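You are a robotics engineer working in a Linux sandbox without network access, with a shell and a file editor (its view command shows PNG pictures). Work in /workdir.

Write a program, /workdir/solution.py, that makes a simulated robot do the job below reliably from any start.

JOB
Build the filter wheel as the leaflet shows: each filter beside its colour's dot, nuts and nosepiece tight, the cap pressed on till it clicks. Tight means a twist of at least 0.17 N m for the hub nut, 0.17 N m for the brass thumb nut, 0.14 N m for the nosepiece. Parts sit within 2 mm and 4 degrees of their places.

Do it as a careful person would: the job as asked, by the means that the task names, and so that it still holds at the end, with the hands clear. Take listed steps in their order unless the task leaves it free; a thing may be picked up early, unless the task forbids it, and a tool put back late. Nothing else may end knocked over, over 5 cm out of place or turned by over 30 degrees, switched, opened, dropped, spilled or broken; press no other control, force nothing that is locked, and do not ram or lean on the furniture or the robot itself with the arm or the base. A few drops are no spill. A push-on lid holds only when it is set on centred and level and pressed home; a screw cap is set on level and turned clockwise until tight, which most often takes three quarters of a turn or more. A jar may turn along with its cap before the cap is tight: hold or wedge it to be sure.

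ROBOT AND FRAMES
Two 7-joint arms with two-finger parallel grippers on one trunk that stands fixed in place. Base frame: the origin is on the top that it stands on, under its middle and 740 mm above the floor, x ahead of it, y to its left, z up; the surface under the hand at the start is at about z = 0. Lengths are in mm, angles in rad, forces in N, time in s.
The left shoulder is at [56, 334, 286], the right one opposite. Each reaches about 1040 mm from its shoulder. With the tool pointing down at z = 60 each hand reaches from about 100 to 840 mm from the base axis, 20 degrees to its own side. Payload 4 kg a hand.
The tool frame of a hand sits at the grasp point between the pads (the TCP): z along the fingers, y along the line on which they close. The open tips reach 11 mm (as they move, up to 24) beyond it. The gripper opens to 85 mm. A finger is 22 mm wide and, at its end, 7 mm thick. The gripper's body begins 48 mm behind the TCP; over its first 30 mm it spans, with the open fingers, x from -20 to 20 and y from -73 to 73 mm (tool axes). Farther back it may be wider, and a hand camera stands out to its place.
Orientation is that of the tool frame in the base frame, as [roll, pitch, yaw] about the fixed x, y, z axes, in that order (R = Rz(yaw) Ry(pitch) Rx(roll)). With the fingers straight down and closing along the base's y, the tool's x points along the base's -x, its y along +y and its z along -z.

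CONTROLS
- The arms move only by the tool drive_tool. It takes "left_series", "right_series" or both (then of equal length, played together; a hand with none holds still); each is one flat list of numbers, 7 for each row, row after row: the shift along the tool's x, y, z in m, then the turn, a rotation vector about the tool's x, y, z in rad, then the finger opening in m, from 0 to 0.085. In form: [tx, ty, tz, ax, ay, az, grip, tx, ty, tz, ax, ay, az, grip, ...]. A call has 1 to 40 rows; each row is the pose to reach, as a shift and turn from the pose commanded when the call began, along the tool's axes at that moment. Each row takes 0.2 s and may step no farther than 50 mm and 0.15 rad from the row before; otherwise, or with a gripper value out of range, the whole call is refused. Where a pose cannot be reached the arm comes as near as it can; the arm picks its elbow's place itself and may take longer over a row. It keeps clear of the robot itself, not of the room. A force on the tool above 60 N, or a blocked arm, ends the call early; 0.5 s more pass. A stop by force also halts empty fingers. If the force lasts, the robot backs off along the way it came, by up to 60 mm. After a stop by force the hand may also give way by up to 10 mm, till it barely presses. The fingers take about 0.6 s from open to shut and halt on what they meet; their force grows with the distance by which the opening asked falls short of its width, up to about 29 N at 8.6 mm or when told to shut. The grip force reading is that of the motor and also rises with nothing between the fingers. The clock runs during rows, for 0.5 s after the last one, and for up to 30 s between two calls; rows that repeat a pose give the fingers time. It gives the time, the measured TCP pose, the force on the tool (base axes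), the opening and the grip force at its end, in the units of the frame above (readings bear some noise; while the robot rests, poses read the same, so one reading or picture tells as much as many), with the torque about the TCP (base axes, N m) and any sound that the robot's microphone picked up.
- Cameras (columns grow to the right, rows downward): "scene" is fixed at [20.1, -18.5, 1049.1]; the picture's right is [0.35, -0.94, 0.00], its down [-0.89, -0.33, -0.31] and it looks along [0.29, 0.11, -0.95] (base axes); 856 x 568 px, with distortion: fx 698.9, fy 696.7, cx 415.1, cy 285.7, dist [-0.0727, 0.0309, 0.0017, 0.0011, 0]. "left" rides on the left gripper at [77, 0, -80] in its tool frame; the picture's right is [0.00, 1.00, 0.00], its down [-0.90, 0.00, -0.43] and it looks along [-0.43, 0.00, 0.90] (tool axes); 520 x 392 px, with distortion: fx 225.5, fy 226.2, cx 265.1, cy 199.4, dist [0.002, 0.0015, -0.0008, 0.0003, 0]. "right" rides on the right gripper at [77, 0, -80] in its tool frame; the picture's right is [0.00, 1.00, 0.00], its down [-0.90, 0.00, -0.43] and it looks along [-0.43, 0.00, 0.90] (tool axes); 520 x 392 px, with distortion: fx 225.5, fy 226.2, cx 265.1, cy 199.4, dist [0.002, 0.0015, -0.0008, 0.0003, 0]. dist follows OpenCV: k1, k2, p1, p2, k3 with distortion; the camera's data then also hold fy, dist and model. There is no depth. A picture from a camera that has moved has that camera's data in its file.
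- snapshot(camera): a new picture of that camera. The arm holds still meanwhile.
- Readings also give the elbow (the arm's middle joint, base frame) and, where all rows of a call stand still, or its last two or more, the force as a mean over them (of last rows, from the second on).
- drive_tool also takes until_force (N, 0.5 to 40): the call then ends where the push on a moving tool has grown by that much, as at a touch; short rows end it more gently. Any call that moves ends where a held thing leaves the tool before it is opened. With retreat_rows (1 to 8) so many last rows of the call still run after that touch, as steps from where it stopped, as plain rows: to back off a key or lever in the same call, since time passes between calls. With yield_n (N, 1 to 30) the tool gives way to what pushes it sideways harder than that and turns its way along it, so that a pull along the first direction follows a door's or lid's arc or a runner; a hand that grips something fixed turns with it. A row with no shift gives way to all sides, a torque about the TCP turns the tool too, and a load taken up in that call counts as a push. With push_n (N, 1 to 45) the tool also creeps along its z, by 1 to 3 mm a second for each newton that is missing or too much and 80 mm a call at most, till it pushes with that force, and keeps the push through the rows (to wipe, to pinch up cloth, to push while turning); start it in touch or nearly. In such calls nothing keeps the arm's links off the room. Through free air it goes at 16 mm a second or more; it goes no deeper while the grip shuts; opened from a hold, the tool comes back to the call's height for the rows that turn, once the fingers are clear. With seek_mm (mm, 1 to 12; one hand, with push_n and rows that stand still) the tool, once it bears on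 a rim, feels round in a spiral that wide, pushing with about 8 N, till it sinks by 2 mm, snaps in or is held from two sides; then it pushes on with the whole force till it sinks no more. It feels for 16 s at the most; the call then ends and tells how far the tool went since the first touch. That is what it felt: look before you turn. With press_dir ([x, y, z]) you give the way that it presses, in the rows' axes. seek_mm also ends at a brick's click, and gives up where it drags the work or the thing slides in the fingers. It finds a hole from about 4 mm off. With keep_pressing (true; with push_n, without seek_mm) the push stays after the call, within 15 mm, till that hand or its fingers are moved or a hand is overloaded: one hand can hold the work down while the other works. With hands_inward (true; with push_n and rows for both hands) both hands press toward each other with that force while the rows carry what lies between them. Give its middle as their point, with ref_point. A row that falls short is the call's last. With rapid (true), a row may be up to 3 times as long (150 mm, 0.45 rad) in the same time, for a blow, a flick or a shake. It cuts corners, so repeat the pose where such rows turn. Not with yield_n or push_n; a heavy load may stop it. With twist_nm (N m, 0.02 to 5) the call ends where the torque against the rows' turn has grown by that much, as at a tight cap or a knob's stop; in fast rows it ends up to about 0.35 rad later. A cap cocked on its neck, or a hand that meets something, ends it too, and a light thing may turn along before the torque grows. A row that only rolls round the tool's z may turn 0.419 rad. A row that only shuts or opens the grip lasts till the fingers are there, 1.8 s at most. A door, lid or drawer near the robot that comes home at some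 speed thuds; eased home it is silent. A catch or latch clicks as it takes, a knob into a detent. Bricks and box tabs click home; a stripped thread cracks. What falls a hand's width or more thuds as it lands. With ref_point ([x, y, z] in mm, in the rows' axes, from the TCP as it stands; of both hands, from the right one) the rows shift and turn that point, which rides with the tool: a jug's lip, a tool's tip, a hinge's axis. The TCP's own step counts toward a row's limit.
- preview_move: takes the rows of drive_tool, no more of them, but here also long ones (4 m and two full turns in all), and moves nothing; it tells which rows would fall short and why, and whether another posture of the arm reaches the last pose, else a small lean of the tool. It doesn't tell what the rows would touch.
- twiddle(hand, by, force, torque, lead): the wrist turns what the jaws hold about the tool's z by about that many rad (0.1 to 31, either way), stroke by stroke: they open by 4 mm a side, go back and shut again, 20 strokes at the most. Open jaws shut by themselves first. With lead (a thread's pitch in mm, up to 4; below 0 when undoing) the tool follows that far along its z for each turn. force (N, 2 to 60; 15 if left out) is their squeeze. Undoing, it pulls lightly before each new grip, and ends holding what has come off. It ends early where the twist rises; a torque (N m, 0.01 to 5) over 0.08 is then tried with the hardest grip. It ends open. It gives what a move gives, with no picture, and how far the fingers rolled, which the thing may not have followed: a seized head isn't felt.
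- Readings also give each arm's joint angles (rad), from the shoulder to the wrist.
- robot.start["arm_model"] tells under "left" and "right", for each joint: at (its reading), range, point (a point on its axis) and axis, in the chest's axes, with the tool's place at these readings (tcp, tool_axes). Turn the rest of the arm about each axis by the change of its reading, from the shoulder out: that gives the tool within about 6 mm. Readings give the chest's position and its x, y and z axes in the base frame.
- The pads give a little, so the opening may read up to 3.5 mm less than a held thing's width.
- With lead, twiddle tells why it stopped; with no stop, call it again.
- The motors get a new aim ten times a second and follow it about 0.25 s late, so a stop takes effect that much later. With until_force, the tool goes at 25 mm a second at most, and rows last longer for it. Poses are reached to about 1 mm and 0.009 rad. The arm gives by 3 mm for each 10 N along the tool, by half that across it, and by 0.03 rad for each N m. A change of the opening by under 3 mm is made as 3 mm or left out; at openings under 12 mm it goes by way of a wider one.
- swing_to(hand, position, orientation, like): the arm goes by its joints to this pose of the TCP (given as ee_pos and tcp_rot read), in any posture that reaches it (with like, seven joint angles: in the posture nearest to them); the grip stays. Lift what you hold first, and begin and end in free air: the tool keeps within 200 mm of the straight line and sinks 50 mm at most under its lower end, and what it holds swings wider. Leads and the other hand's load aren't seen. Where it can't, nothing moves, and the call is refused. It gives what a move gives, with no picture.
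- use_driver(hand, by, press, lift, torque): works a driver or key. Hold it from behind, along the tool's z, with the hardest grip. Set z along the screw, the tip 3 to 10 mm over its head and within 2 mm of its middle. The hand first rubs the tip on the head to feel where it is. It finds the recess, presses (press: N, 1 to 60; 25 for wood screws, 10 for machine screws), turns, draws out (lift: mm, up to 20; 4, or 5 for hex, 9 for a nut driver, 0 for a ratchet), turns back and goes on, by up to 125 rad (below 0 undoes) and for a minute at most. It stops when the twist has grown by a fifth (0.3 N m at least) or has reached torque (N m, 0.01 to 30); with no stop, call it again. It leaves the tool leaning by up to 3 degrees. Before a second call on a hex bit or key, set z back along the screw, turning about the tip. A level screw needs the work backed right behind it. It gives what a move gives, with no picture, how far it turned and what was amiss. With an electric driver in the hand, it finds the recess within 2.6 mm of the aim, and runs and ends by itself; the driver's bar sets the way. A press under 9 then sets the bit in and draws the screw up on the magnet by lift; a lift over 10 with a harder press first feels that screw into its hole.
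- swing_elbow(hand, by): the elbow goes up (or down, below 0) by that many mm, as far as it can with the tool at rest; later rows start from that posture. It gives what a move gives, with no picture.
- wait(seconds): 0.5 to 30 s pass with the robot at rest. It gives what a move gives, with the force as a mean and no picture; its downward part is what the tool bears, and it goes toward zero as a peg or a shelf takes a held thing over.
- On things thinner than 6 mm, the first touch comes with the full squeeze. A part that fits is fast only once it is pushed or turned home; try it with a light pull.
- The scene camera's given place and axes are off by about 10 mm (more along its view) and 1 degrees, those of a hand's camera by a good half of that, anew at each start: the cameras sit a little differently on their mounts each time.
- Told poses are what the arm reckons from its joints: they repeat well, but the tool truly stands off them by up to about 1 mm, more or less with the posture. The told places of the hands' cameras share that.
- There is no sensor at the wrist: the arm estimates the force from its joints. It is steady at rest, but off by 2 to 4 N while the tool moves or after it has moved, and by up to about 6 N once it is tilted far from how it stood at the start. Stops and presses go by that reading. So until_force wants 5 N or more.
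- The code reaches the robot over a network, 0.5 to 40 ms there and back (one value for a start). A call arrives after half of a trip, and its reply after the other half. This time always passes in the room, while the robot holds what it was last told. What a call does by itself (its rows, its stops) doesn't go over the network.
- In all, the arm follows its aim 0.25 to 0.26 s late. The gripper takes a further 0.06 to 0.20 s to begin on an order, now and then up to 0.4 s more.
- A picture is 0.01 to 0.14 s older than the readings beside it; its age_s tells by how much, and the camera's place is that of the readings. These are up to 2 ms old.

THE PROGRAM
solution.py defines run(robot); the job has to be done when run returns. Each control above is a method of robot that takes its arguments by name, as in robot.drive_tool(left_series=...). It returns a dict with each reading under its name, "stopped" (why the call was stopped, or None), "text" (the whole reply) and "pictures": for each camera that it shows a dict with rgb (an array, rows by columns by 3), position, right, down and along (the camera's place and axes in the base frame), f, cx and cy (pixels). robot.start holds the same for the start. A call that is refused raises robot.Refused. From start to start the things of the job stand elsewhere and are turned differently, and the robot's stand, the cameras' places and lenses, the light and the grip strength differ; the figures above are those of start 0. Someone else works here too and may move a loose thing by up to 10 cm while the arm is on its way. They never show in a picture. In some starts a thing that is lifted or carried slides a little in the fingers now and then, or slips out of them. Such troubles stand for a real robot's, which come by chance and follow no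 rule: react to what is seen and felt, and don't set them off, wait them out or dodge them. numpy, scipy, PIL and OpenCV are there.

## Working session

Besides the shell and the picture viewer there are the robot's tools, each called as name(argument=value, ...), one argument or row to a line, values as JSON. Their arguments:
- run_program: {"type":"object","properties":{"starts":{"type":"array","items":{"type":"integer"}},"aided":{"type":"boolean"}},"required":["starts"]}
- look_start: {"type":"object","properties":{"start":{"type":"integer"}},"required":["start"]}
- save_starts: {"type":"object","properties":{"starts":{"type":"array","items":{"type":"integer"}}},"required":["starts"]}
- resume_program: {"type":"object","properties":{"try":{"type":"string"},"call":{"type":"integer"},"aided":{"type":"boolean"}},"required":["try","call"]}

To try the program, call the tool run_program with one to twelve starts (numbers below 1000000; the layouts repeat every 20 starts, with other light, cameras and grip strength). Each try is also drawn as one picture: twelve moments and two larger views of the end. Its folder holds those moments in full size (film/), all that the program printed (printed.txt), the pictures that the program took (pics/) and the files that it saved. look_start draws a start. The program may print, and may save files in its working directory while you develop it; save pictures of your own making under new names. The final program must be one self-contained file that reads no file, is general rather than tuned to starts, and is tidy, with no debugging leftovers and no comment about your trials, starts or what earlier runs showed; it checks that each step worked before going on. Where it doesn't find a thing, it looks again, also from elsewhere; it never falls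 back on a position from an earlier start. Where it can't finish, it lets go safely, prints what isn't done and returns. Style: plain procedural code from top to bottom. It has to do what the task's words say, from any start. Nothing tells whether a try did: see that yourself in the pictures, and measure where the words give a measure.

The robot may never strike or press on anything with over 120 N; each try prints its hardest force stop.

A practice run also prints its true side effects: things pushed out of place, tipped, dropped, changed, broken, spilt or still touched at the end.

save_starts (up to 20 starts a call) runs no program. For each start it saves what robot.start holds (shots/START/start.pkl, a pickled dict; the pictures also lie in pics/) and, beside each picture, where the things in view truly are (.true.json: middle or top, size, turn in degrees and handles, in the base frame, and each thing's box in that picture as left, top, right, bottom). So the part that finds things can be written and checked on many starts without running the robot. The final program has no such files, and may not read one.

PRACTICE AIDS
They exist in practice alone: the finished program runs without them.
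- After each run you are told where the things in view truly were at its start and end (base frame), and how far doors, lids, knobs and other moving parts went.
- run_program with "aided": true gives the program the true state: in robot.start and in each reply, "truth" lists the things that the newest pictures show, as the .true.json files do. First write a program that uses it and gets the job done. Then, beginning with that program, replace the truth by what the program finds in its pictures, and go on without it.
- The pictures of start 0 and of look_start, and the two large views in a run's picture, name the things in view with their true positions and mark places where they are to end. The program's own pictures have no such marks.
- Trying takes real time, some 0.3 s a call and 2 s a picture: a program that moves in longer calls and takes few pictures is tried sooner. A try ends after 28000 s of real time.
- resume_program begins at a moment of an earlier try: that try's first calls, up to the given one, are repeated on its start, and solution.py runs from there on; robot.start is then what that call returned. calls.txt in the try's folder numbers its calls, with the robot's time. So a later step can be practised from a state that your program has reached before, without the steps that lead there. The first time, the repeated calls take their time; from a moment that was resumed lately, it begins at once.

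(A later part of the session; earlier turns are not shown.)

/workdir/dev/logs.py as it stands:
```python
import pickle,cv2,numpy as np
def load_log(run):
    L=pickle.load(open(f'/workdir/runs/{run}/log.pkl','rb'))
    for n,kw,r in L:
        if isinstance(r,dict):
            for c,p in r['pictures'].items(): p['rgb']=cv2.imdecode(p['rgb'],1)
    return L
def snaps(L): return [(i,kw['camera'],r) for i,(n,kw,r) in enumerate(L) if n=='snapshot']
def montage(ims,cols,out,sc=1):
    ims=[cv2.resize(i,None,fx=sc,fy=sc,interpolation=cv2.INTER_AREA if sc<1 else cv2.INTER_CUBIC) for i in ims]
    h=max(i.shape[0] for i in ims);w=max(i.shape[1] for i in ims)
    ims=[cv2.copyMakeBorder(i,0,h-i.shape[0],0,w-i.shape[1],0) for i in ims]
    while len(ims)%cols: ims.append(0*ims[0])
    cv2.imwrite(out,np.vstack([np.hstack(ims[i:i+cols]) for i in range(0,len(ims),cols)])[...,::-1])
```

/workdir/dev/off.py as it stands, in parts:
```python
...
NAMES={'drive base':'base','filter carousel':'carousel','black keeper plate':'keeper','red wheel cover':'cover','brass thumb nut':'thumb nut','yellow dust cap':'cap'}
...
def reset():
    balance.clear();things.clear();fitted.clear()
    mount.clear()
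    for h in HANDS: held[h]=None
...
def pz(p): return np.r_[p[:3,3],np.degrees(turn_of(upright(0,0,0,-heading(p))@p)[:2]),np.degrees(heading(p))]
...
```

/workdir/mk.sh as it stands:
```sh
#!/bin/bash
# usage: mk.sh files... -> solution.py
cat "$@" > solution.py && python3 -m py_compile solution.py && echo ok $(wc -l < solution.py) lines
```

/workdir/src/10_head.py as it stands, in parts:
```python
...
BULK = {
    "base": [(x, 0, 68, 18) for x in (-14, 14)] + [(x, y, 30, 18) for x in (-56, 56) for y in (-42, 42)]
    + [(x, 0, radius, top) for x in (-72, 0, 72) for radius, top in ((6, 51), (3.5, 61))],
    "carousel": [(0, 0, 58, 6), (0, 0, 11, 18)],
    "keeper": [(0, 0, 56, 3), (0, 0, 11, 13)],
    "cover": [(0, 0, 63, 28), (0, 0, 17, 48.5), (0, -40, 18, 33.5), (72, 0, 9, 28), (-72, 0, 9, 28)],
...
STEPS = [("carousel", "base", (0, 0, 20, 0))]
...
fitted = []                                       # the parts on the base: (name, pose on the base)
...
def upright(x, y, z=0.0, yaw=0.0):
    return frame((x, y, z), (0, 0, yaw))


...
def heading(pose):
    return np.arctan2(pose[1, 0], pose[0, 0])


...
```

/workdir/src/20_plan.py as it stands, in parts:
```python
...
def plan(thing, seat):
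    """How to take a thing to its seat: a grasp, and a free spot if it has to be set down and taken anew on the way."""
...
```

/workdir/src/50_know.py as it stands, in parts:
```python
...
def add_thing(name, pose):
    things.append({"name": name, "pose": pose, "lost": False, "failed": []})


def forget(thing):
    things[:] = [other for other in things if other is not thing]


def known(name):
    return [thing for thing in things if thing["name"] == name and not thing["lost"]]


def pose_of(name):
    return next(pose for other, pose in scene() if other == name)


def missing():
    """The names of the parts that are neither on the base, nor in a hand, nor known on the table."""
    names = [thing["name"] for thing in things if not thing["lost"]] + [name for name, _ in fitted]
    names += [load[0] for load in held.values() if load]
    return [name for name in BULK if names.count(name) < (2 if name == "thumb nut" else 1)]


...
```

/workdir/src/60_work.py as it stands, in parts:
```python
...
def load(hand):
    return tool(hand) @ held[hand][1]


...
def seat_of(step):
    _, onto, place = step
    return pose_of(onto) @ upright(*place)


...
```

```bash
cd /workdir && cat src/50_know.py src/60_work.py dev/rec.py dev/off.py dev/st.py
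```

```text
# ---------------------------------------------------------------- keeping track of the parts

def add_thing(name, pose):
    things.append({"name": name, "pose": pose, "lost": False, "failed": []})


def forget(thing):
    things[:] = [other for other in things if other is not thing]


def known(name):
    return [thing for thing in things if thing["name"] == name and not thing["lost"]]


def pose_of(name):
    return next(pose for other, pose in scene() if other == name)


def missing():
    """The names of the parts that are neither on the base, nor in a hand, nor known on the table."""
    names = [thing["name"] for thing in things if not thing["lost"]] + [name for name, _ in fitted]
    names += [load[0] for load in held.values() if load]
    return [name for name in BULK if names.count(name) < (2 if name == "thumb nut" else 1)]


def overlaps(name, pose):
    own = bulk_of(name, pose)
    others = np.vstack([ROBOT_BULK] + [bulk_of(thing["name"], thing["pose"]) for thing in things if not thing["lost"]])
    gaps = np.linalg.norm(own[:, None, :2] - others[:, :2], axis=2) - own[:, None, 2] - others[:, 2]
    return gaps[:, others[:, 3] < 10].min() < -8


def discover(views, corners=TABLE):
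    """Searches the views for the missing parts, the large ones first."""
    for name in sorted(missing(), key=lambda name: -BULK[name][0][2]):
        stale = [thing for thing in things if thing["name"] == name and thing["lost"]]
        for thing in stale:
            forget(thing)
        for pose, score in find(name, views, corners):
            if score > 0.6 and name in missing() and not overlaps(name, pose):
                add_thing(name, pose)
                stale = sorted(stale, key=lambda thing: apart(thing["pose"], pose))[1:]
                dbg("found", name, pz(pose), score)
        things.extend(stale)


def refresh(view):
    """Checks that the loose parts in plain view still stand where they did, and searches for those that do not."""
    camera = eye(view)
    for thing in things:
        name, pose = thing["name"], thing["pose"]
        if name != "base" and not thing["lost"] and apart(pose, camera) < 0.9 * camera[2, 3]:
            rim = apply(pose, circle(RING[name][0], RING[name][1], RING[name][2] + 2, 24, EITHER)[:, :3])
            if visible(view, name, pose, rim).mean() > 0.8:
                now, share = fit(name, pose, [view], "xy", (7, 4, 2, 1.5))
                if share < 0.4:
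                    thing["lost"] = True
                    dbg("lost", name, pz(pose), share)
                elif apart(now, pose) > 3:
                    thing["pose"] = now
    if missing():
        discover([view], (camera[:2, 3] - camera[2, 3] * 1.2, camera[:2, 3] + camera[2, 3] * 1.2))


def scan(robot, hand, x):
    """Pictures along a line across the hand's side of the table."""
    poses = [tool_down((x, SIDE[hand] * y, 200), -SIDE[hand] * np.pi / 2) for y in (380, 240, 100, -40)]
    return [look(robot, hand) for pose in poses if in_reach(hand, pose) and travel(robot, hand, pose)]


def calibrate(robot, hand):
    """Finds the base and learns from it how the hand's camera sits on its mount; gives the pictures taken."""
    views = []
    for x in (330, 450, 240):
        views += scan(robot, hand, x)
        found = [result for view in views for result in find("base", [view], free="xyz") if result[1] > 0.6]
        if found:
            break
    else:
        return None
    pose = max(found, key=lambda result: result[1])[0]
    base = upright(*pose[:2, 3], 0, heading(pose))
    out = base[:2, 3] - SHOULDER[hand][:2]
    close = []
    for roll, back, z in ((-1.5, 10, 105), (0, 50, 105), (0, 0, 190), (1.5, 10, 105)):
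        goal = tool_down((*base[:2, 3], z), np.arctan2(out[1], out[0]) + SIDE[hand] * roll) @ frame((-back, 0, 0))
        if travel(robot, hand, goal if in_reach(hand, goal) else shifted(goal, (*(60 * out / np.linalg.norm(out)), 0))):
            close.append(look(robot, hand))
    base, share = fit("base", base, close, "xy", (14, 10, 6, 4, 2, 1.5), calibrate=True)
    base, _ = fit("base", base, close + views, "xy", (4, 3, 2, 2), calibrate=True)
    dbg("calibrated", hand, pz(base), share, _, mount[hand][:3, 3])
    if share < 0.6 or len(close) < 3:
        return None
    things.clear()
    add_thing("base", base)
    return views


def look_round(robot, hand, place):
    """Searches the table round a place, from above."""
    out = place[:2, 3] - SHOULDER[hand][:2]
    span, bearing = np.linalg.norm(out), np.arctan2(out[1], out[0])
    views = []
    for roll in (0, 1.2, -1.2):
        middle = SHOULDER[hand][:2] + out / span * np.clip(span, 270, 620)
        goal = tool_down((max(middle[0], 170), np.clip(middle[1], -420, 520), 190), bearing + roll)
        if in_reach(hand, goal) and travel(robot, hand, goal):
            views.append(look(robot, hand))
            refresh(views[-1])
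            if len(views) > 1:
                discover(views, (place[:2, 3] - 220, place[:2, 3] + 220))
        if not missing():
            break


def search(robot, name):
    """Looks for a part round where it was last seen, and then all over the table."""
    for thing in [thing for thing in things if thing["name"] == name and thing["lost"]]:
        hand = "left" if thing["pose"][1, 3] > 0 else "right"
        park(robot, OTHER[hand])
        look_round(robot, hand, thing["pose"])
    for x in (330, 450, 240):
        for hand in HANDS:
            if not known(name):
                park(robot, OTHER[hand])
                views = scan(robot, hand, x)
                for view in views:
                    refresh(view)
                discover(views)
    return bool(known(name))


# ---------------------------------------------------------------- taking and setting down

def settled_fit(name, pose, views):
    """Fits a part in views from two sides, which also tell a little of its height."""
    found, _ = fit(name, pose, views, "xyz", (5, 3, 2, 1.5))
    dbg("   z", name, pz(found)[:3], pose[2, 3])
    found[2, 3] = pose[2, 3] + np.clip(0.5 * (found[2, 3] - pose[2, 3]), -0.6, 0.6)
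    return fit(name, found, views, "xy", (2, 1.5))


def pick(robot, hand, thing, yaw, lean):
    """Takes a thing; tells whether it is in the hand."""
    name = thing["name"]
    width, tips = GRIP[name]
    opening[hand] = width + WIDER
    thing["failed"].append((hand, yaw))
    if not hover(robot, hand, grasp_pose(name, thing["pose"], yaw, lean)):
        return False
    views = [look(robot, hand)]
    pose, share = fit(name, thing["pose"], views, "xy", (8, 5, 3, 1.5))
    dbg(" look1", pz(pose), share)
    thing["lost"] = share < 0.45
    refresh(views[0])
    goal = grasp_pose(name, pose, yaw, lean)
    if thing["lost"] or clearance([shifted(goal, (0, 0, up)) for up in (0, 20)], loaded_balls(hand), obstacles(thing)) < 1:
        return False
    top = max(piece[3] for piece in BULK[name])
    if not come_down(robot, hand, shifted(goal, (0, 0, top - tips + 6))):
        return False
    views.append(look(robot, hand))
    if fit(name, pose, views[1:], "xy", (4, 2, 1.5))[1] < 0.3:
        thing["lost"] = True
        dbg(" lost at look2")
        return False
    thing["pose"], share = pose, share = settled_fit(name, pose, views)
    dbg(" look2", pz(pose), share)
    goal = grasp_pose(name, pose, yaw, lean)
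    for _ in range(2):
        if straight(robot, hand, goal, 5, until_force=10):
            break
    if tool(hand)[2, 3] > goal[2, 3] + 2:
        return False
    grasp = np.linalg.inv(tool(hand)) @ pose
    grasp = frame((0, -grasp[1, 3], 0)) @ grasp
    set_fingers(robot, hand, 0)
    held[hand] = name, grasp
    if not gripping(hand):
        held[hand] = None
        set_fingers(robot, hand, width + WIDER)
        return False
    forget(thing)
    view = look(robot, hand)
    seen, share = fit(name, view["tool"] @ grasp, [view], "xy", (3, 2, 1.5))
    sighting[hand] = np.linalg.inv(view["tool"]) @ seen
    dbg(" shut", name, readings[hand + "_opening"], readings[hand + "_gripper_force"], grasp[:3, 3], sighting[hand][:3, 3] - grasp[:3, 3], share)
    if name in KEYED:
        held[hand] = name, sighting[hand]
    rise(robot, hand, 15, 8)
    return True


def has_slid(view):
    """Whether the part in the hand has shifted since it was taken."""
    hand, name = view["hand"], view["held"][0]
    before = view["tool"] @ sighting[hand]
    now, share = fit(name, before, [view], "xy", (6, 3, 2, 1.5))
    dbg("   in hand", pz(np.linalg.inv(before) @ now), share, view["width"])
    return apart(before, now) > 0.8 or abs(wrap(heading(now) - heading(before))) > 0.012


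def load(hand):
    return tool(hand) @ held[hand][1]


def carrying(hand, pose, yaw):
    """The tool's pose that has the held part stand at pose; a round part is turned to suit the tool's yaw."""
    goal = pose @ np.linalg.inv(held[hand][1])
    if yaw is None:
        return goal
    return pose @ upright(0, 0, 0, yaw - heading(goal)) @ np.linalg.inv(held[hand][1])


def let_go(robot, hand):
    name = held[hand][0]
    held[hand] = None
    set_fingers(robot, hand, GRIP[name][0] + LOOSER)


def set_down(robot, hand, spot, yaw):
    """Stands the held part on a free spot of the table."""
    name, goal = held[hand][0], carrying(hand, spot, yaw)
    if travel(robot, hand, shifted(goal, (0, 0, 14))) or gripping(hand):
        for _ in range(3):
            rise(robot, hand, -load(hand)[2, 3] - 8, 2 + load(hand)[2, 3] / 30, until_force=8)
            if load(hand)[2, 3] < 5:
                break
    pose, dropped = load(hand), not gripping(hand)
    dbg(" set down", pz(pose), dropped)
    let_go(robot, hand)
    add_thing(name, upright(*pose[:2, 3], 0, heading(pose)))
    things[-1]["lost"] = dropped
    rise(robot, hand, 20)


def set_aside(robot, hand):
    """Stands the held part on the nearest free spot that the hand can reach."""
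    name, bulk = held[hand][0], obstacles()
    for spot in free_spots(name, load(hand)) if gripping(hand) else []:
        out = spot[:2, 3] - SHOULDER[hand][:2]
        yaws = np.arctan2(out[1], out[0]) + np.radians(np.arange(-90, 91, 30))
        cost, yaw = min((grasp_cost(hand, carrying(hand, spot, yaw), GRIP[name][0] + WIDER, bulk), yaw) for yaw in yaws)
        if cost < 4:
            return set_down(robot, hand, spot, yaw)
    return set_down(robot, hand, upright(*load(hand)[:2, 3]), heading(tool(hand)))


# ---------------------------------------------------------------- fitting

def seat_of(step):
    _, onto, place = step
    return pose_of(onto) @ upright(*place)


def update(name, pose):
    """Takes note of the measured pose of the base, or of a part on it."""
    if name == "base":
        known("base")[0]["pose"] = pose
    else:
        fitted[:] = [(other, np.linalg.inv(pose_of("base")) @ pose if other == name else place) for other, place in fitted]


def aim(robot, hand, step, yaw):
    """Brings the held part just over its seat, measured afresh; gives that seat, or None if something is amiss."""
    name, onto, _ = step
    yaw = None if name in KEYED else yaw
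    if not hover(robot, hand, carrying(hand, seat_of(step), yaw)):
        return None
    views = [look(robot, hand)]
    if not gripping(hand) or has_slid(views[0]):
        return None
    for part in dict.fromkeys(("base", onto)):
        pose, share = fit(part, pose_of(part), views, "xy", (8, 5, 3, 1.5))
        dbg(" ref1", part, pz(pose), share)
        if share < 0.4:
            return None
        update(part, pose)
    above = shifted(carrying(hand, seat_of(step), yaw), (0, 0, ENTRY[name][0] + 4))
    if not come_down(robot, hand, above):
        return None
    views.append(look(robot, hand))
    if not gripping(hand) or has_slid(views[1]):
        return None
    pose, share = settled_fit(onto, pose_of(onto), views)
    dbg(" ref2", onto, pz(pose), share)
    return pose @ upright(*step[2])


def line_up(robot, hand, seat, height):
    """Nudges the held part over the seat; the joints stick a little, so that takes a few goes."""
    for _ in range(4):
        miss = seat[:3, 3] + (0, 0, height) - load(hand)[:3, 3]
        if np.linalg.norm(miss[:2]) < 0.4 and abs(miss[2]) < 1:
            break
        drive(robot, hand, [shifted(tool(hand), miss * (0.8, 0.8, 1))] * 2)
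    dbg("   lined up", _, pz(np.linalg.inv(seat) @ load(hand)))


def insert(robot, hand, seat):
    """Lowers the held part onto its mate, feeling for the way in if it meets a rim; tells whether it went in."""
    entry, rest = ENTRY[held[hand][0]]
    line_up(robot, hand, seat, entry + 2)
    for attempt in range(4):
        height = load(hand)[2, 3] - seat[2, 3]
        if attempt < 2:
            rise(robot, hand, rest - height - 5, 1.5, until_force=8)
        else:
            drive(robot, hand, [tool(hand)] * 2, push_n=10, seek_mm=2 * attempt - 1)
        dbg(" down", attempt, pz(np.linalg.inv(seat) @ load(hand)), readings[hand + "_wrist_force"])
        if load(hand)[2, 3] - seat[2, 3] < rest + min(0.4 * (entry - rest), 2.5):
            return gripping(hand)
    return False


def screw_home(robot, hand, seat):
    """Turns the held part down its thread till the twist has twice in a row risen to what is asked."""
    name = held[hand][0]
    grasp, height = held[hand][1], load(hand)[2, 3] - seat[2, 3]
    held[hand], stops, turned = None, 0, 0
    for _ in range(12):
        reply = note(robot.twiddle(hand=hand, by=2 * np.pi, force=60, torque=TWIST[name], lead=PITCH if height > 0.5 else 0.1))
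        opening[hand] = GRIP[name][0] + 10
        rolled = float(reply["fingers rolled"])
        turned += rolled
        stops = stops * (rolled < 1.5) + 1 if "twist" in str(reply["stopped"]) else 0
        height = max(height - PITCH * rolled / (2 * np.pi), 0)
        dbg(" twiddled", pz(np.linalg.inv(seat) @ tool(hand) @ grasp), height, stops)
        if stops == 2 or turned > 2 * np.pi * (ENTRY[name][1] / PITCH + 3):
            break
        straight(robot, hand, grasp_pose(name, shifted(seat, (0, 0, height)), heading(tool(hand))))
    return stops == 2 or height == 0


def press_home(robot, hand, seat):
    """Presses on the cap with shut fingers till it clicks."""
    top = seat[:3, 3] + (0, 0, BULK["cap"][0][3] + ENTRY["cap"][1])
    above = tool_down(top + (0, 0, tip_reach(0) + 7), heading(tool(hand)))
    straight(robot, hand, above, 10)
    set_fingers(robot, hand, 0)
    rise(robot, hand, -14, 1.5, until_force=6)
    for force in (15, 25, 35, 45):
        if clicked():
            break
        drive(robot, hand, [tool(hand)] * 8, push_n=force)
        dbg(" pressed", force, tool(hand)[:3, 3] - top - (0, 0, tip_reach(0)), readings[hand + "_wrist_force"])
    rise(robot, hand, 25)
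    return clicked()


def clicked():
    """Whether the cap has snapped on, and not popped off since."""
    news = [sound for sound in sounds if "snap" in sound or "click" in sound or "pop" in sound]
    return bool(news) and "pop" not in news[-1]


def inspect(robot, hand, name, seat):
    """Backs the empty hand off and measures where the part sits."""
    above = grasp_pose(name, seat, heading(tool(hand)))
    straight(robot, hand, shifted(above, (0, 0, 35)), 12)
    views = [look(robot, hand)]
    hover(robot, hand, shifted(above, (0, 0, 20)))
    views.append(look(robot, hand))
    pose, share = fit(name, seat, views, "xyz", (6, 4, 2, 1.5))
    dbg(" placed", name, pz(np.linalg.inv(seat) @ pose), share)
    return pose, share


def do_step(robot, step):
    """Fits one part; tells whether it is on."""
    name = step[0]
    for _ in range(10):
        if not known(name) and not search(robot, name):
            return False
        choices = [(*plan(thing, seat_of(step)), thing) for thing in known(name)]
        (cost, hand, lean, take, give), spot, thing = min(choices, key=lambda choice: choice[0][0])
        dbg("=====", name, hand, cost, "lean", lean, "twist", twist(hand, grasp_pose(name, thing["pose"], take, lean)), "spot", None if spot is None else spot[:2, 3])
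        if not np.isfinite(cost):
            return False
        park(robot, OTHER[hand])
        if not pick(robot, hand, thing, take, lean):
            continue
        if spot is not None:
            set_down(robot, hand, spot, give)
            continue
        seat = aim(robot, hand, step, give)
        sounds.clear()
        if seat is None or not insert(robot, hand, seat):
            dbg(" AMISS")
            set_aside(robot, hand)
            continue
        if name in TWIST:
            home = screw_home(robot, hand, seat)
        else:
            let_go(robot, hand)
            home = name != "cap" or press_home(robot, hand, seat)
        pose, share = inspect(robot, hand, name, seat)
        fitted.append((name, np.linalg.inv(pose_of("base")) @ seat))
        return home
    return False


def run(robot):
    note(robot.start)
    views = []
    for hand in HANDS:
        swing(robot, hand, tool_down((330, 380 * SIDE[hand], 200), 0))
    for hand in HANDS:
        views += calibrate(robot, hand)
        park(robot, hand)
    discover(views)
    for step in STEPS:
        keep()
        if not do_step(robot, step):
            print("Not done:", step[0])
            break
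    for hand in HANDS:
        park(robot, hand)


# ======== development wrapper (not part of the final program) ========
import pickle as _pk, time as _tm, traceback as _tb
_run = run
_log = []
class _Rec:
    def __init__(s, r): s.r = r; s.start = r.start; s.Refused = r.Refused; s._keep('start', {}, r.start)
    def _keep(s, n, kw, rep):
        d = dict(rep)
        d['pictures'] = {c: {**p, 'rgb': cv2.imencode('.png', p['rgb'])[1]} for c, p in rep.get('pictures', {}).items()}
        _log.append((n, kw, d))
    def __getattr__(s, n):
        def f(**kw):
            try: rep = getattr(s.r, n)(**kw)
            except s.Refused as e:
                print('   REFUSED', n, e); _log.append((n, kw, 'refused ' + str(e))); raise
            s._keep(n, kw, rep)
            t = [l for l in rep['text'].split('\n') if not l.startswith(('left_', 'right_', 'chest', 'time_s', 'left joints', 'right joints', 'truth'))]
            t = [l.replace('the force on the tool changed by as much as was asked; the commanded pose now lies on the row\'s line, as far along as the tool got', 'force') for l in t]
            if (t or rep['stopped']) and n not in ('snapshot',) and not (n == 'swing_elbow' and not rep['stopped']): print('   #%d %s t=%s' % (len(_log) - 1, n, rep.get('time_s')), ' | '.join(t)[:400])
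            return rep
        return f
def dbg(*a):
    print('[%d]' % (len(_log) - 1), *[np.round(x, 2) if isinstance(x, (np.ndarray, float)) else x for x in a])
def run(robot):
    np.set_printoptions(precision=2, suppress=True, linewidth=170)
    t0 = _tm.process_time()
    try: _run(_Rec(robot))
    finally:
        _pk.dump(_log, open('log.pkl', 'wb')); print('cpu', round(_tm.process_time() - t0, 1))
def pz(p): return np.r_[p[:3,3],np.degrees(turn_of(upright(0,0,0,-heading(p))@p)[:2]),np.degrees(heading(p))]
_states={}
def keep():
    _states[len(_log)-1]=_pk.dumps(dict(readings={k:v for k,v in readings.items() if k!='pictures'},opening=opening,mount=mount,balance=balance,held=held,sighting=sighting,things=things,fitted=fitted))
    _pk.dump(_states,open('states.pkl','wb')); dbg('state kept')
def restore(b):
    import base64
    for k,v in _pk.loads(base64.b64decode(b)).items():
        g=globals()[k]
        if isinstance(g,dict): g.update(v)
        else: g[:]=v
import glob,sys,time
np_=None
for f in sorted(glob.glob('/workdir/src/[1-8]*.py')): exec(open(f).read())
exec(open('/workdir/dev/logs.py').read())
np.set_printoptions(precision=2,suppress=True,linewidth=170)
NAMES={'drive base':'base','filter carousel':'carousel','black keeper plate':'keeper','red wheel cover':'cover','brass thumb nut':'thumb nut','yellow dust cap':'cap'}
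class Fake:
    def __init__(s,r): s.r=r
    def snapshot(s,camera): return s.r
def view_of(c,r): return look(Fake(r),c)
def reset():
    balance.clear();things.clear();fitted.clear()
    mount.clear()
    for h in HANDS: held[h]=None
def truths(L):
    T=[]
    for n,kw,r in L:
        if isinstance(r,dict):
            for t in r.get('truth',[]) or []:
                nm=NAMES.get(t['name'],t['name'])
                if nm in BULK and not any(a==nm and (nm!='thumb nut' or np.hypot(*(p[:2,3]-t['centre'][:2]))<20) for a,p in T):
                    T.append((nm,upright(t['centre'][0],t['centre'][1],0,np.radians(t['yaw']))))
    return T
def overlay(view,name,pose,sc=4,half=None,gain=1.0):
    P,uv,n,tones=edges_in(view,name,pose)
    allp=project(view,apply(pose,EDGES[name][:,:3]))
    c=(allp.max(0)+allp.min(0))/2
    if half is None: half=int((allp.max(0)-allp.min(0)).max()/2+12)
    size=sc if sc>50 else 2*half*sc; s=size/(2*half)
    M=np.array([[s,0,size/2-s*c[0]],[0,s,size/2-s*c[1]]])
    im=cv2.warpAffine(np.clip(view['lens']['rgb']*balance[view['hand']]*gain,0,255).astype(np.uint8),M,(int(size),int(size)),flags=cv2.INTER_CUBIC)
    for q in uv: cv2.circle(im,tuple(int(a) for a in (M@[*q,1]*16).round()),16,(0,255,255),-1,cv2.LINE_AA,4)
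    return im
def pz(p): return np.r_[p[:3,3],np.degrees(turn_of(upright(0,0,0,-heading(p))@p)[:2]),np.degrees(heading(p))]
def pm(m): return np.r_[m[:3,3],np.degrees(turn_of(m))]
def views_of(L):
    V=[]
    for i,(n,kw,r) in enumerate(L):
        if not isinstance(r,dict): continue
        if n=='snapshot': v=view_of(kw['camera'],r);v['call']=i;V.append(v)
        else: note(r)
    return V
def old_view(f,hand):
    d=pickle.load(open(f,'rb'));T=np.eye(4);T[:3,3]=d['pose'][0];T[:3,:3]=d['pose'][1]
    readings.update({hand+'_ee_pos':T[:3,3],hand+'_tcp_rot':Rotation.from_matrix(T[:3,:3]).as_euler('xyz'),hand+'_opening':d['opening']})
    return view_of(hand,{'pictures':{hand:d}})
def old_views(tag,hand): return [old_view(f,hand) for f in sorted(glob.glob(f'/workdir/runs/005_start2/{tag}?.pkl'))]
import sys,pickle,base64
S=pickle.load(open(f'/workdir/runs/{sys.argv[1]}/states.pkl','rb'))
print('STATE=%r'%base64.b64encode(S[int(sys.argv[2])]).decode())
```

View /workdir/start0/pics/000_scene.png

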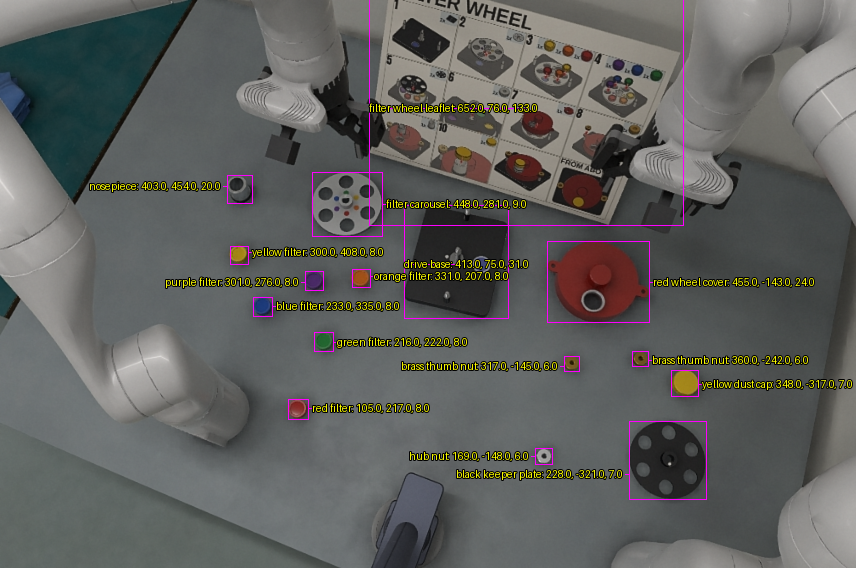

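```bash
cd /workdir && ./mk.sh src/[1-6]*.py dev/rec.py && ls shots/0 shots/0/pics && cat shots/0/pics/000_scene.true.json | head -c 1500; nproc; ls v | head -100
```

```text
ok 1226 lines
shots/0:
pics
start.pkl

shots/0/pics:
000_left.json
000_left.png
000_left.true.json
000_right.json
000_right.png
000_right.true.json
000_scene.json
000_scene.png
000_scene.true.json
{"time_s": 0.0, "things": [{"name": "drive base", "centre": [413.0, 75.0, 31.0], "size": [164.0, 136.0, 61.0], "yaw": 7.0, "tilt": 0, "foot_top_z": [0.0, 61.0], "box": [404, 205, 508, 318]}, {"name": "filter carousel", "centre": [448.0, 281.0, 9.0], "size": [116.0, 114.0, 18.0], "yaw": -66.0, "tilt": 0, "foot_top_z": [0.0, 18.0], "box": [312, 172, 382, 236]}, {"name": "red filter", "centre": [105.0, 217.0, 8.0], "size": [28.0, 28.0, 16.0], "yaw": 18.0, "tilt": 0, "foot_top_z": [0.0, 17.0], "box": [288, 399, 308, 419]}, {"name": "orange filter", "centre": [331.0, 207.0, 8.0], "size": [28.0, 28.0, 16.0], "yaw": 76.0, "tilt": 0, "foot_top_z": [0.0, 17.0], "box": [352, 269, 370, 287]}, {"name": "yellow filter", "centre": [300.0, 408.0, 8.0], "size": [28.0, 28.0, 16.0], "yaw": -97.0, "tilt": 0, "foot_top_z": [0.0, 17.0], "box": [230, 246, 248, 264]}, {"name": "green filter", "centre": [216.0, 222.0, 8.0], "size": [28.0, 28.0, 16.0], "yaw": -153.0, "tilt": 0, "foot_top_z": [0.0, 17.0], "box": [314, 332, 333, 351]}, {"name": "blue filter", "centre": [233.0, 335.0, 8.0], "size": [28.0, 28.0, 16.0], "yaw": 31.0, "tilt": 0, "foot_top_z": [0.0, 17.0], "box": [253, 297, 272, 316]}, {"name": "purple filter", "centre": [301.0, 276.0, 8.0], "size": [28.0, 28.0, 16.0], "yaw": 107.0, "tilt": 0, "foot_top_z": [0.0, 17.0], "box": [305, 271, 323, 290]}, {"name": "black keeper plate", "centre": [228.0, -321.0, 7.0], "size": [112.0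, 110.0, 13.0], "yaw": 101.0, "tilt": 0, "foot_top_z": [0.0, 13.0],2
1.png
2.png
3.png
4.png
5.png
a.png
sc0.png
sc1.png
sc2.png
sc3.png
sc4.png
```

```bash
cd /workdir && cat > dev/p1.py <<'EOF'
import json
exec(open('/workdir/dev/off.py').read())
def dbg(*a): pass
def layout(s):
    T={}
    for c in ('scene','left','right'):
        for t in json.load(open(f'/workdir/shots/{s}/pics/000_{c}.true.json'))['things']:
            nm=NAMES.get(t['name'],t['name'])
            if nm in BULK: T[(nm,round(t['centre'][0]),round(t['centre'][1]))]=upright(t['centre'][0],t['centre'][1],0,np.radians(t['yaw']))
    return [(k[0],p) for k,p in T.items()]
if __name__=='__main__':
  for s in ([int(a) for a in sys.argv[1:]] or range(20)):
    reset()
    for nm,p in layout(s): add_thing(nm,p)
    out=[];t0=time.time()
    print('start',s,'base',pz(pose_of('base'))[[0,1,5]],'missing',missing())
    for step in STEPS:
        name=step[0]
        if not known(name):
            fitted.append((name,np.linalg.inv(pose_of('base'))@seat_of(step)));continue
        for k in range(4):
            ch=[(*plan(t,seat_of(step)),t) for t in known(name)]
            (cost,hand,lean,take,give),spot,thing=min(ch,key=lambda c:c[0][0])
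            out.append(f"{name.split()[0]}:{hand[0]}{cost:.1f}"+(f"[lean{np.degrees(lean):.0f} {thing['pose'][:2,3].round()}->{spot[:2,3]}]" if spot is not None else ''))
            if not np.isfinite(cost): out[-1]+=f"!!!{thing['pose'][:2,3].round()}";forget(thing);break
            if spot is None: forget(thing);break
            thing['pose']=upright(*spot[:2,3],0,heading(thing['pose'])+give-take)
        fitted.append((name,np.linalg.inv(pose_of('base'))@seat_of(step)))
    print('   ',' '.join(out),round(time.time()-t0,1))
EOF
python3 dev/p1.py
```

```text
start 0 base [413.  75.   7.] missing []
    carousel:l2.4 red:r6.3 orange:l4.1 yellow:l4.0 purple:l3.9 blue:r7.9 green:r5.2 keeper:l6.2 hub:l1.8 cover:r1.4 thumb:r3.5 thumb:r2.4 nosepiece:l0.7 cap:r1.5 0.4
start 1 base [402. -40. -76.] missing ['hub nut']
    carousel:l2.8 red:l3.9 orange:l4.0 yellow:r6.6 purple:l4.1 blue:r3.9 green:l4.0 keeper:l3.1 cover:r1.1 thumb:r2.8 thumb:r6.1[lean6 [ 290. -360.]->[370. 100.]] thumb:l2.2 nosepiece:l0.9 cap:r6.1 1.3
start 2 base [410.  36.   3.] missing []
    carousel:l1.3 red:r4.1 orange:r4.1 yellow:r5.0 purple:l4.0 blue:r5.9 green:l4.1 keeper:l2.3 hub:r1.6 cover:r1.5 thumb:l6.3 thumb:r9.0[lean18 [ 228. -469.]->[250. -20.]] thumb:r2.3 nosepiece:l0.7 cap:r2.7 1.2
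start 3 base [358.  30. -91.] missing []
    carousel:l2.7 red:r7.8 orange:l4.0 yellow:l3.9 purple:r4.2 blue:r8.0 green:r4.2 keeper:l1.2 hub:r1.7 cover:r1.2 thumb:r2.2 thumb:r8.9[lean18 [ 222. -349.]->[290. 180.]] thumb:l2.4 nosepiece:l4.7[lean6 [286. 384.]->[190.  40.]] nosepiece:l0.8 cap:r1.5 1.9
start 4 base [274. -99. -46.] missing []
    carousel:l3.0 red:l3.9 orange:r4.0 yellow:l4.3 purple:l3.9 blue:r7.7 green:l3.8 keeper:l5.9 hub:l3.1 cover:r1.4 thumb:r3.3 thumb:r2.7 nosepiece:l1.0 cap:r5.9 0.5
start 5 base [ 217. -100. -114.] missing []
    carousel:r1.9 red:l4.1 orange:r4.0 yellow:l4.1 purple:l4.0 blue:r6.5 green:r3.9 keeper:l5.6 hub:r1.7 cover:r1.5 thumb:r8.7[lean6 [ 382. -360.]->[ 270. -260.]] thumb:l4.6 thumb:r2.1 nosepiece:l2.2 cap:r1.4 2.0
start 6 base [258. -47. 173.] missing ['red filter']
    carousel:r2.6 orange:r3.9 yellow:l4.0 purple:l4.1 blue:l9.2[lean18 [236. 345.]->[390.  40.]] blue:r3.9 green:r5.2 keeper:r1.5 hub:r8.4[lean30 [ 133. -271.]->[250.  80.]] hub:r1.6 cover:r2.9 thumb:r2.7 thumb:r2.4 nosepiece:l1.5 cap:r2.5 1.4
start 7 base [414. -10. -94.] missing []
    carousel:l2.5 red:r4.1 orange:l4.2 yellow:l3.8 purple:r4.3 blue:r6.2 green:l4.5 keeper:l3.2 hub:r1.6 cover:r2.2 thumb:r2.2 thumb:r2.1 nosepiece:l1.1 cap:r1.5 0.4
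start 8 base [ 370.   55. -159.] missing []
    carousel:l2.1 red:l10.6[lean30 [ 97. 244.]->[270. 180.]] red:l3.9 orange:r4.3 yellow:l8.6[lean12 [251. 357.]->[290. 180.]] yellow:l3.9 purple:r6.1 blue:r15.1[lean12 [143. 321.]->[330. 180.]] blue:l4.0 green:r4.8 keeper:l2.3 hub:r1.6 cover:r1.5 thumb:l3.5 thumb:l5.6 nosepiece:l0.6 cap:r1.5 1.9
start 9 base [270. -42. -90.] missing []
    carousel:l2.4 red:r4.8 orange:l4.3 yellow:r4.5 purple:r4.0 blue:r6.8 green:l4.1 keeper:l2.2 hub:l2.3 cover:r1.2 thumb:l4.3 thumb:l3.8 nosepiece:l5.5[lean12 [248. 367.]->[250. 120.]] nosepiece:r0.9 cap:r2.1 0.9
start 10 base [ 273.  -24. -173.] missing []
    carousel:l1.9 red:r4.7 orange:r4.2 yellow:l3.9 purple:l4.0 blue:r7.8 green:l4.6 keeper:l3.8 hub:r6.4[lean12 [ 268. -385.]->[210. 100.]] hub:r1.6 cover:r2.0 thumb:r2.4 thumb:r8.3[lean24 [ 192. -382.]->[410.   0.]] thumb:r2.3 nosepiece:l0.5 cap:r2.2 1.7
start 11 base [223. 115. 164.] missing []
    carousel:l2.3 red:l4.1 orange:r7.8 yellow:r8.3 purple:l6.8 blue:l4.0 green:r7.1 keeper:l1.7 hub:l2.2 cover:r1.7 thumb:r2.9 thumb:l3.9 nosepiece:l1.0 cap:r2.5 0.9
start 12 base [252.  10.  64.] missing []
    carousel:l4.7 red:r4.0 orange:l3.9 yellow:l5.4 purple:r4.2 blue:l4.0 green:r4.5 keeper:l4.2 hub:r6.4[lean12 [ 268. -348.]->[370. -80.]] hub:l1.6 cover:r1.4 thumb:r1.9 thumb:r6.1[lean6 [ 279. -409.]->[ 170. -100.]] thumb:r2.0 nosepiece:l0.6 cap:r1.9 1.7
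start 13 base [337.  84. -83.] missing ['hub nut']
    carousel:l1.2 red:r5.4 orange:r4.7 yellow:l8.4[lean12 [229. 425.]->[230. -80.]] yellow:l3.9 purple:r7.6 blue:l10.6[lean30 [165. 323.]->[410. 260.]] blue:l3.9 green:l4.3 keeper:l1.8 cover:l1.1 thumb:r2.2 thumb:r3.2 nosepiece:l0.8 cap:r2.1 1.2
start 14 base [272. -86.  47.] missing ['thumb nut']
    carousel:r3.4 red:l4.2 orange:l4.1 yellow:l3.9 purple:l4.4 blue:l3.8 green:r4.7 keeper:r6.2 hub:l3.2 cover:r1.9 thumb:r1.9 nosepiece:l3.4 cap:r1.4 0.3
start 15 base [ 398.   25. -176.] missing []
    carousel:l1.7 red:r6.4 orange:l4.1 yellow:l8.3[lean6 [283. 363.]->[230. -60.]] yellow:l3.9 purple:r5.5 blue:l7.9[lean6 [283. 421.]->[ 310. -120.]] blue:l3.9 green:r4.4 keeper:r1.8 hub:r8.5[lean30 [  66. -242.]->[250. -20.]] hub:r1.7 cover:r2.1 thumb:l2.7 thumb:r6.7[lean6 [ 295. -408.]->[ 370. -100.]] thumb:l2.6 nosepiece:l0.7 cap:r1.4 2.8
start 16 base [245.   9. 164.] missing []
    carousel:l2.3 red:r5.3 orange:l4.2 yellow:l3.9 purple:l3.9 blue:r6.1 green:l4.4 keeper:r2.7 hub:l3.3 cover:r1.4 thumb:r2.9 thumb:r6.1[lean6 [ 286. -367.]->[390. -60.]] thumb:l2.1 nosepiece:l2.1 cap:r1.5 1.4
start 17 base [378. -53. -54.] missing []
    carousel:l1.3 red:r4.6 orange:l4.1 yellow:l4.1 purple:l3.9 blue:l8.4[lean12 [273. 343.]->[410. 120.]] blue:r3.9 green:r5.0 keeper:l6.6[lean12 [115. -23.]->[250.  80.]] keeper:l3.1 hub:r6.3[lean12 [ 252. -386.]->[ 250. -120.]] hub:r1.6 cover:r1.1 thumb:r2.8 thumb:r2.7 nosepiece:l3.5 cap:r1.5 2.1
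start 18 base [336.  -9. 171.] missing ['green filter']
    carousel:l1.3 red:r6.6 orange:r4.0 yellow:l3.9 purple:l3.9 blue:r8.0 keeper:l3.3 hub:r1.8 cover:r2.4 thumb:r2.6 thumb:r2.3 nosepiece:l0.7 cap:r2.4 0.4
start 19 base [307.  57.  23.] missing []
    carousel:l4.8 red:r5.0 orange:l4.5 yellow:l4.4 purple:l3.9 blue:l4.0 green:r5.0 keeper:l2.3 hub:l5.7 cover:r1.6 thumb:r2.3 thumb:r2.1 nosepiece:l0.5 cap:r2.4 0.4
```

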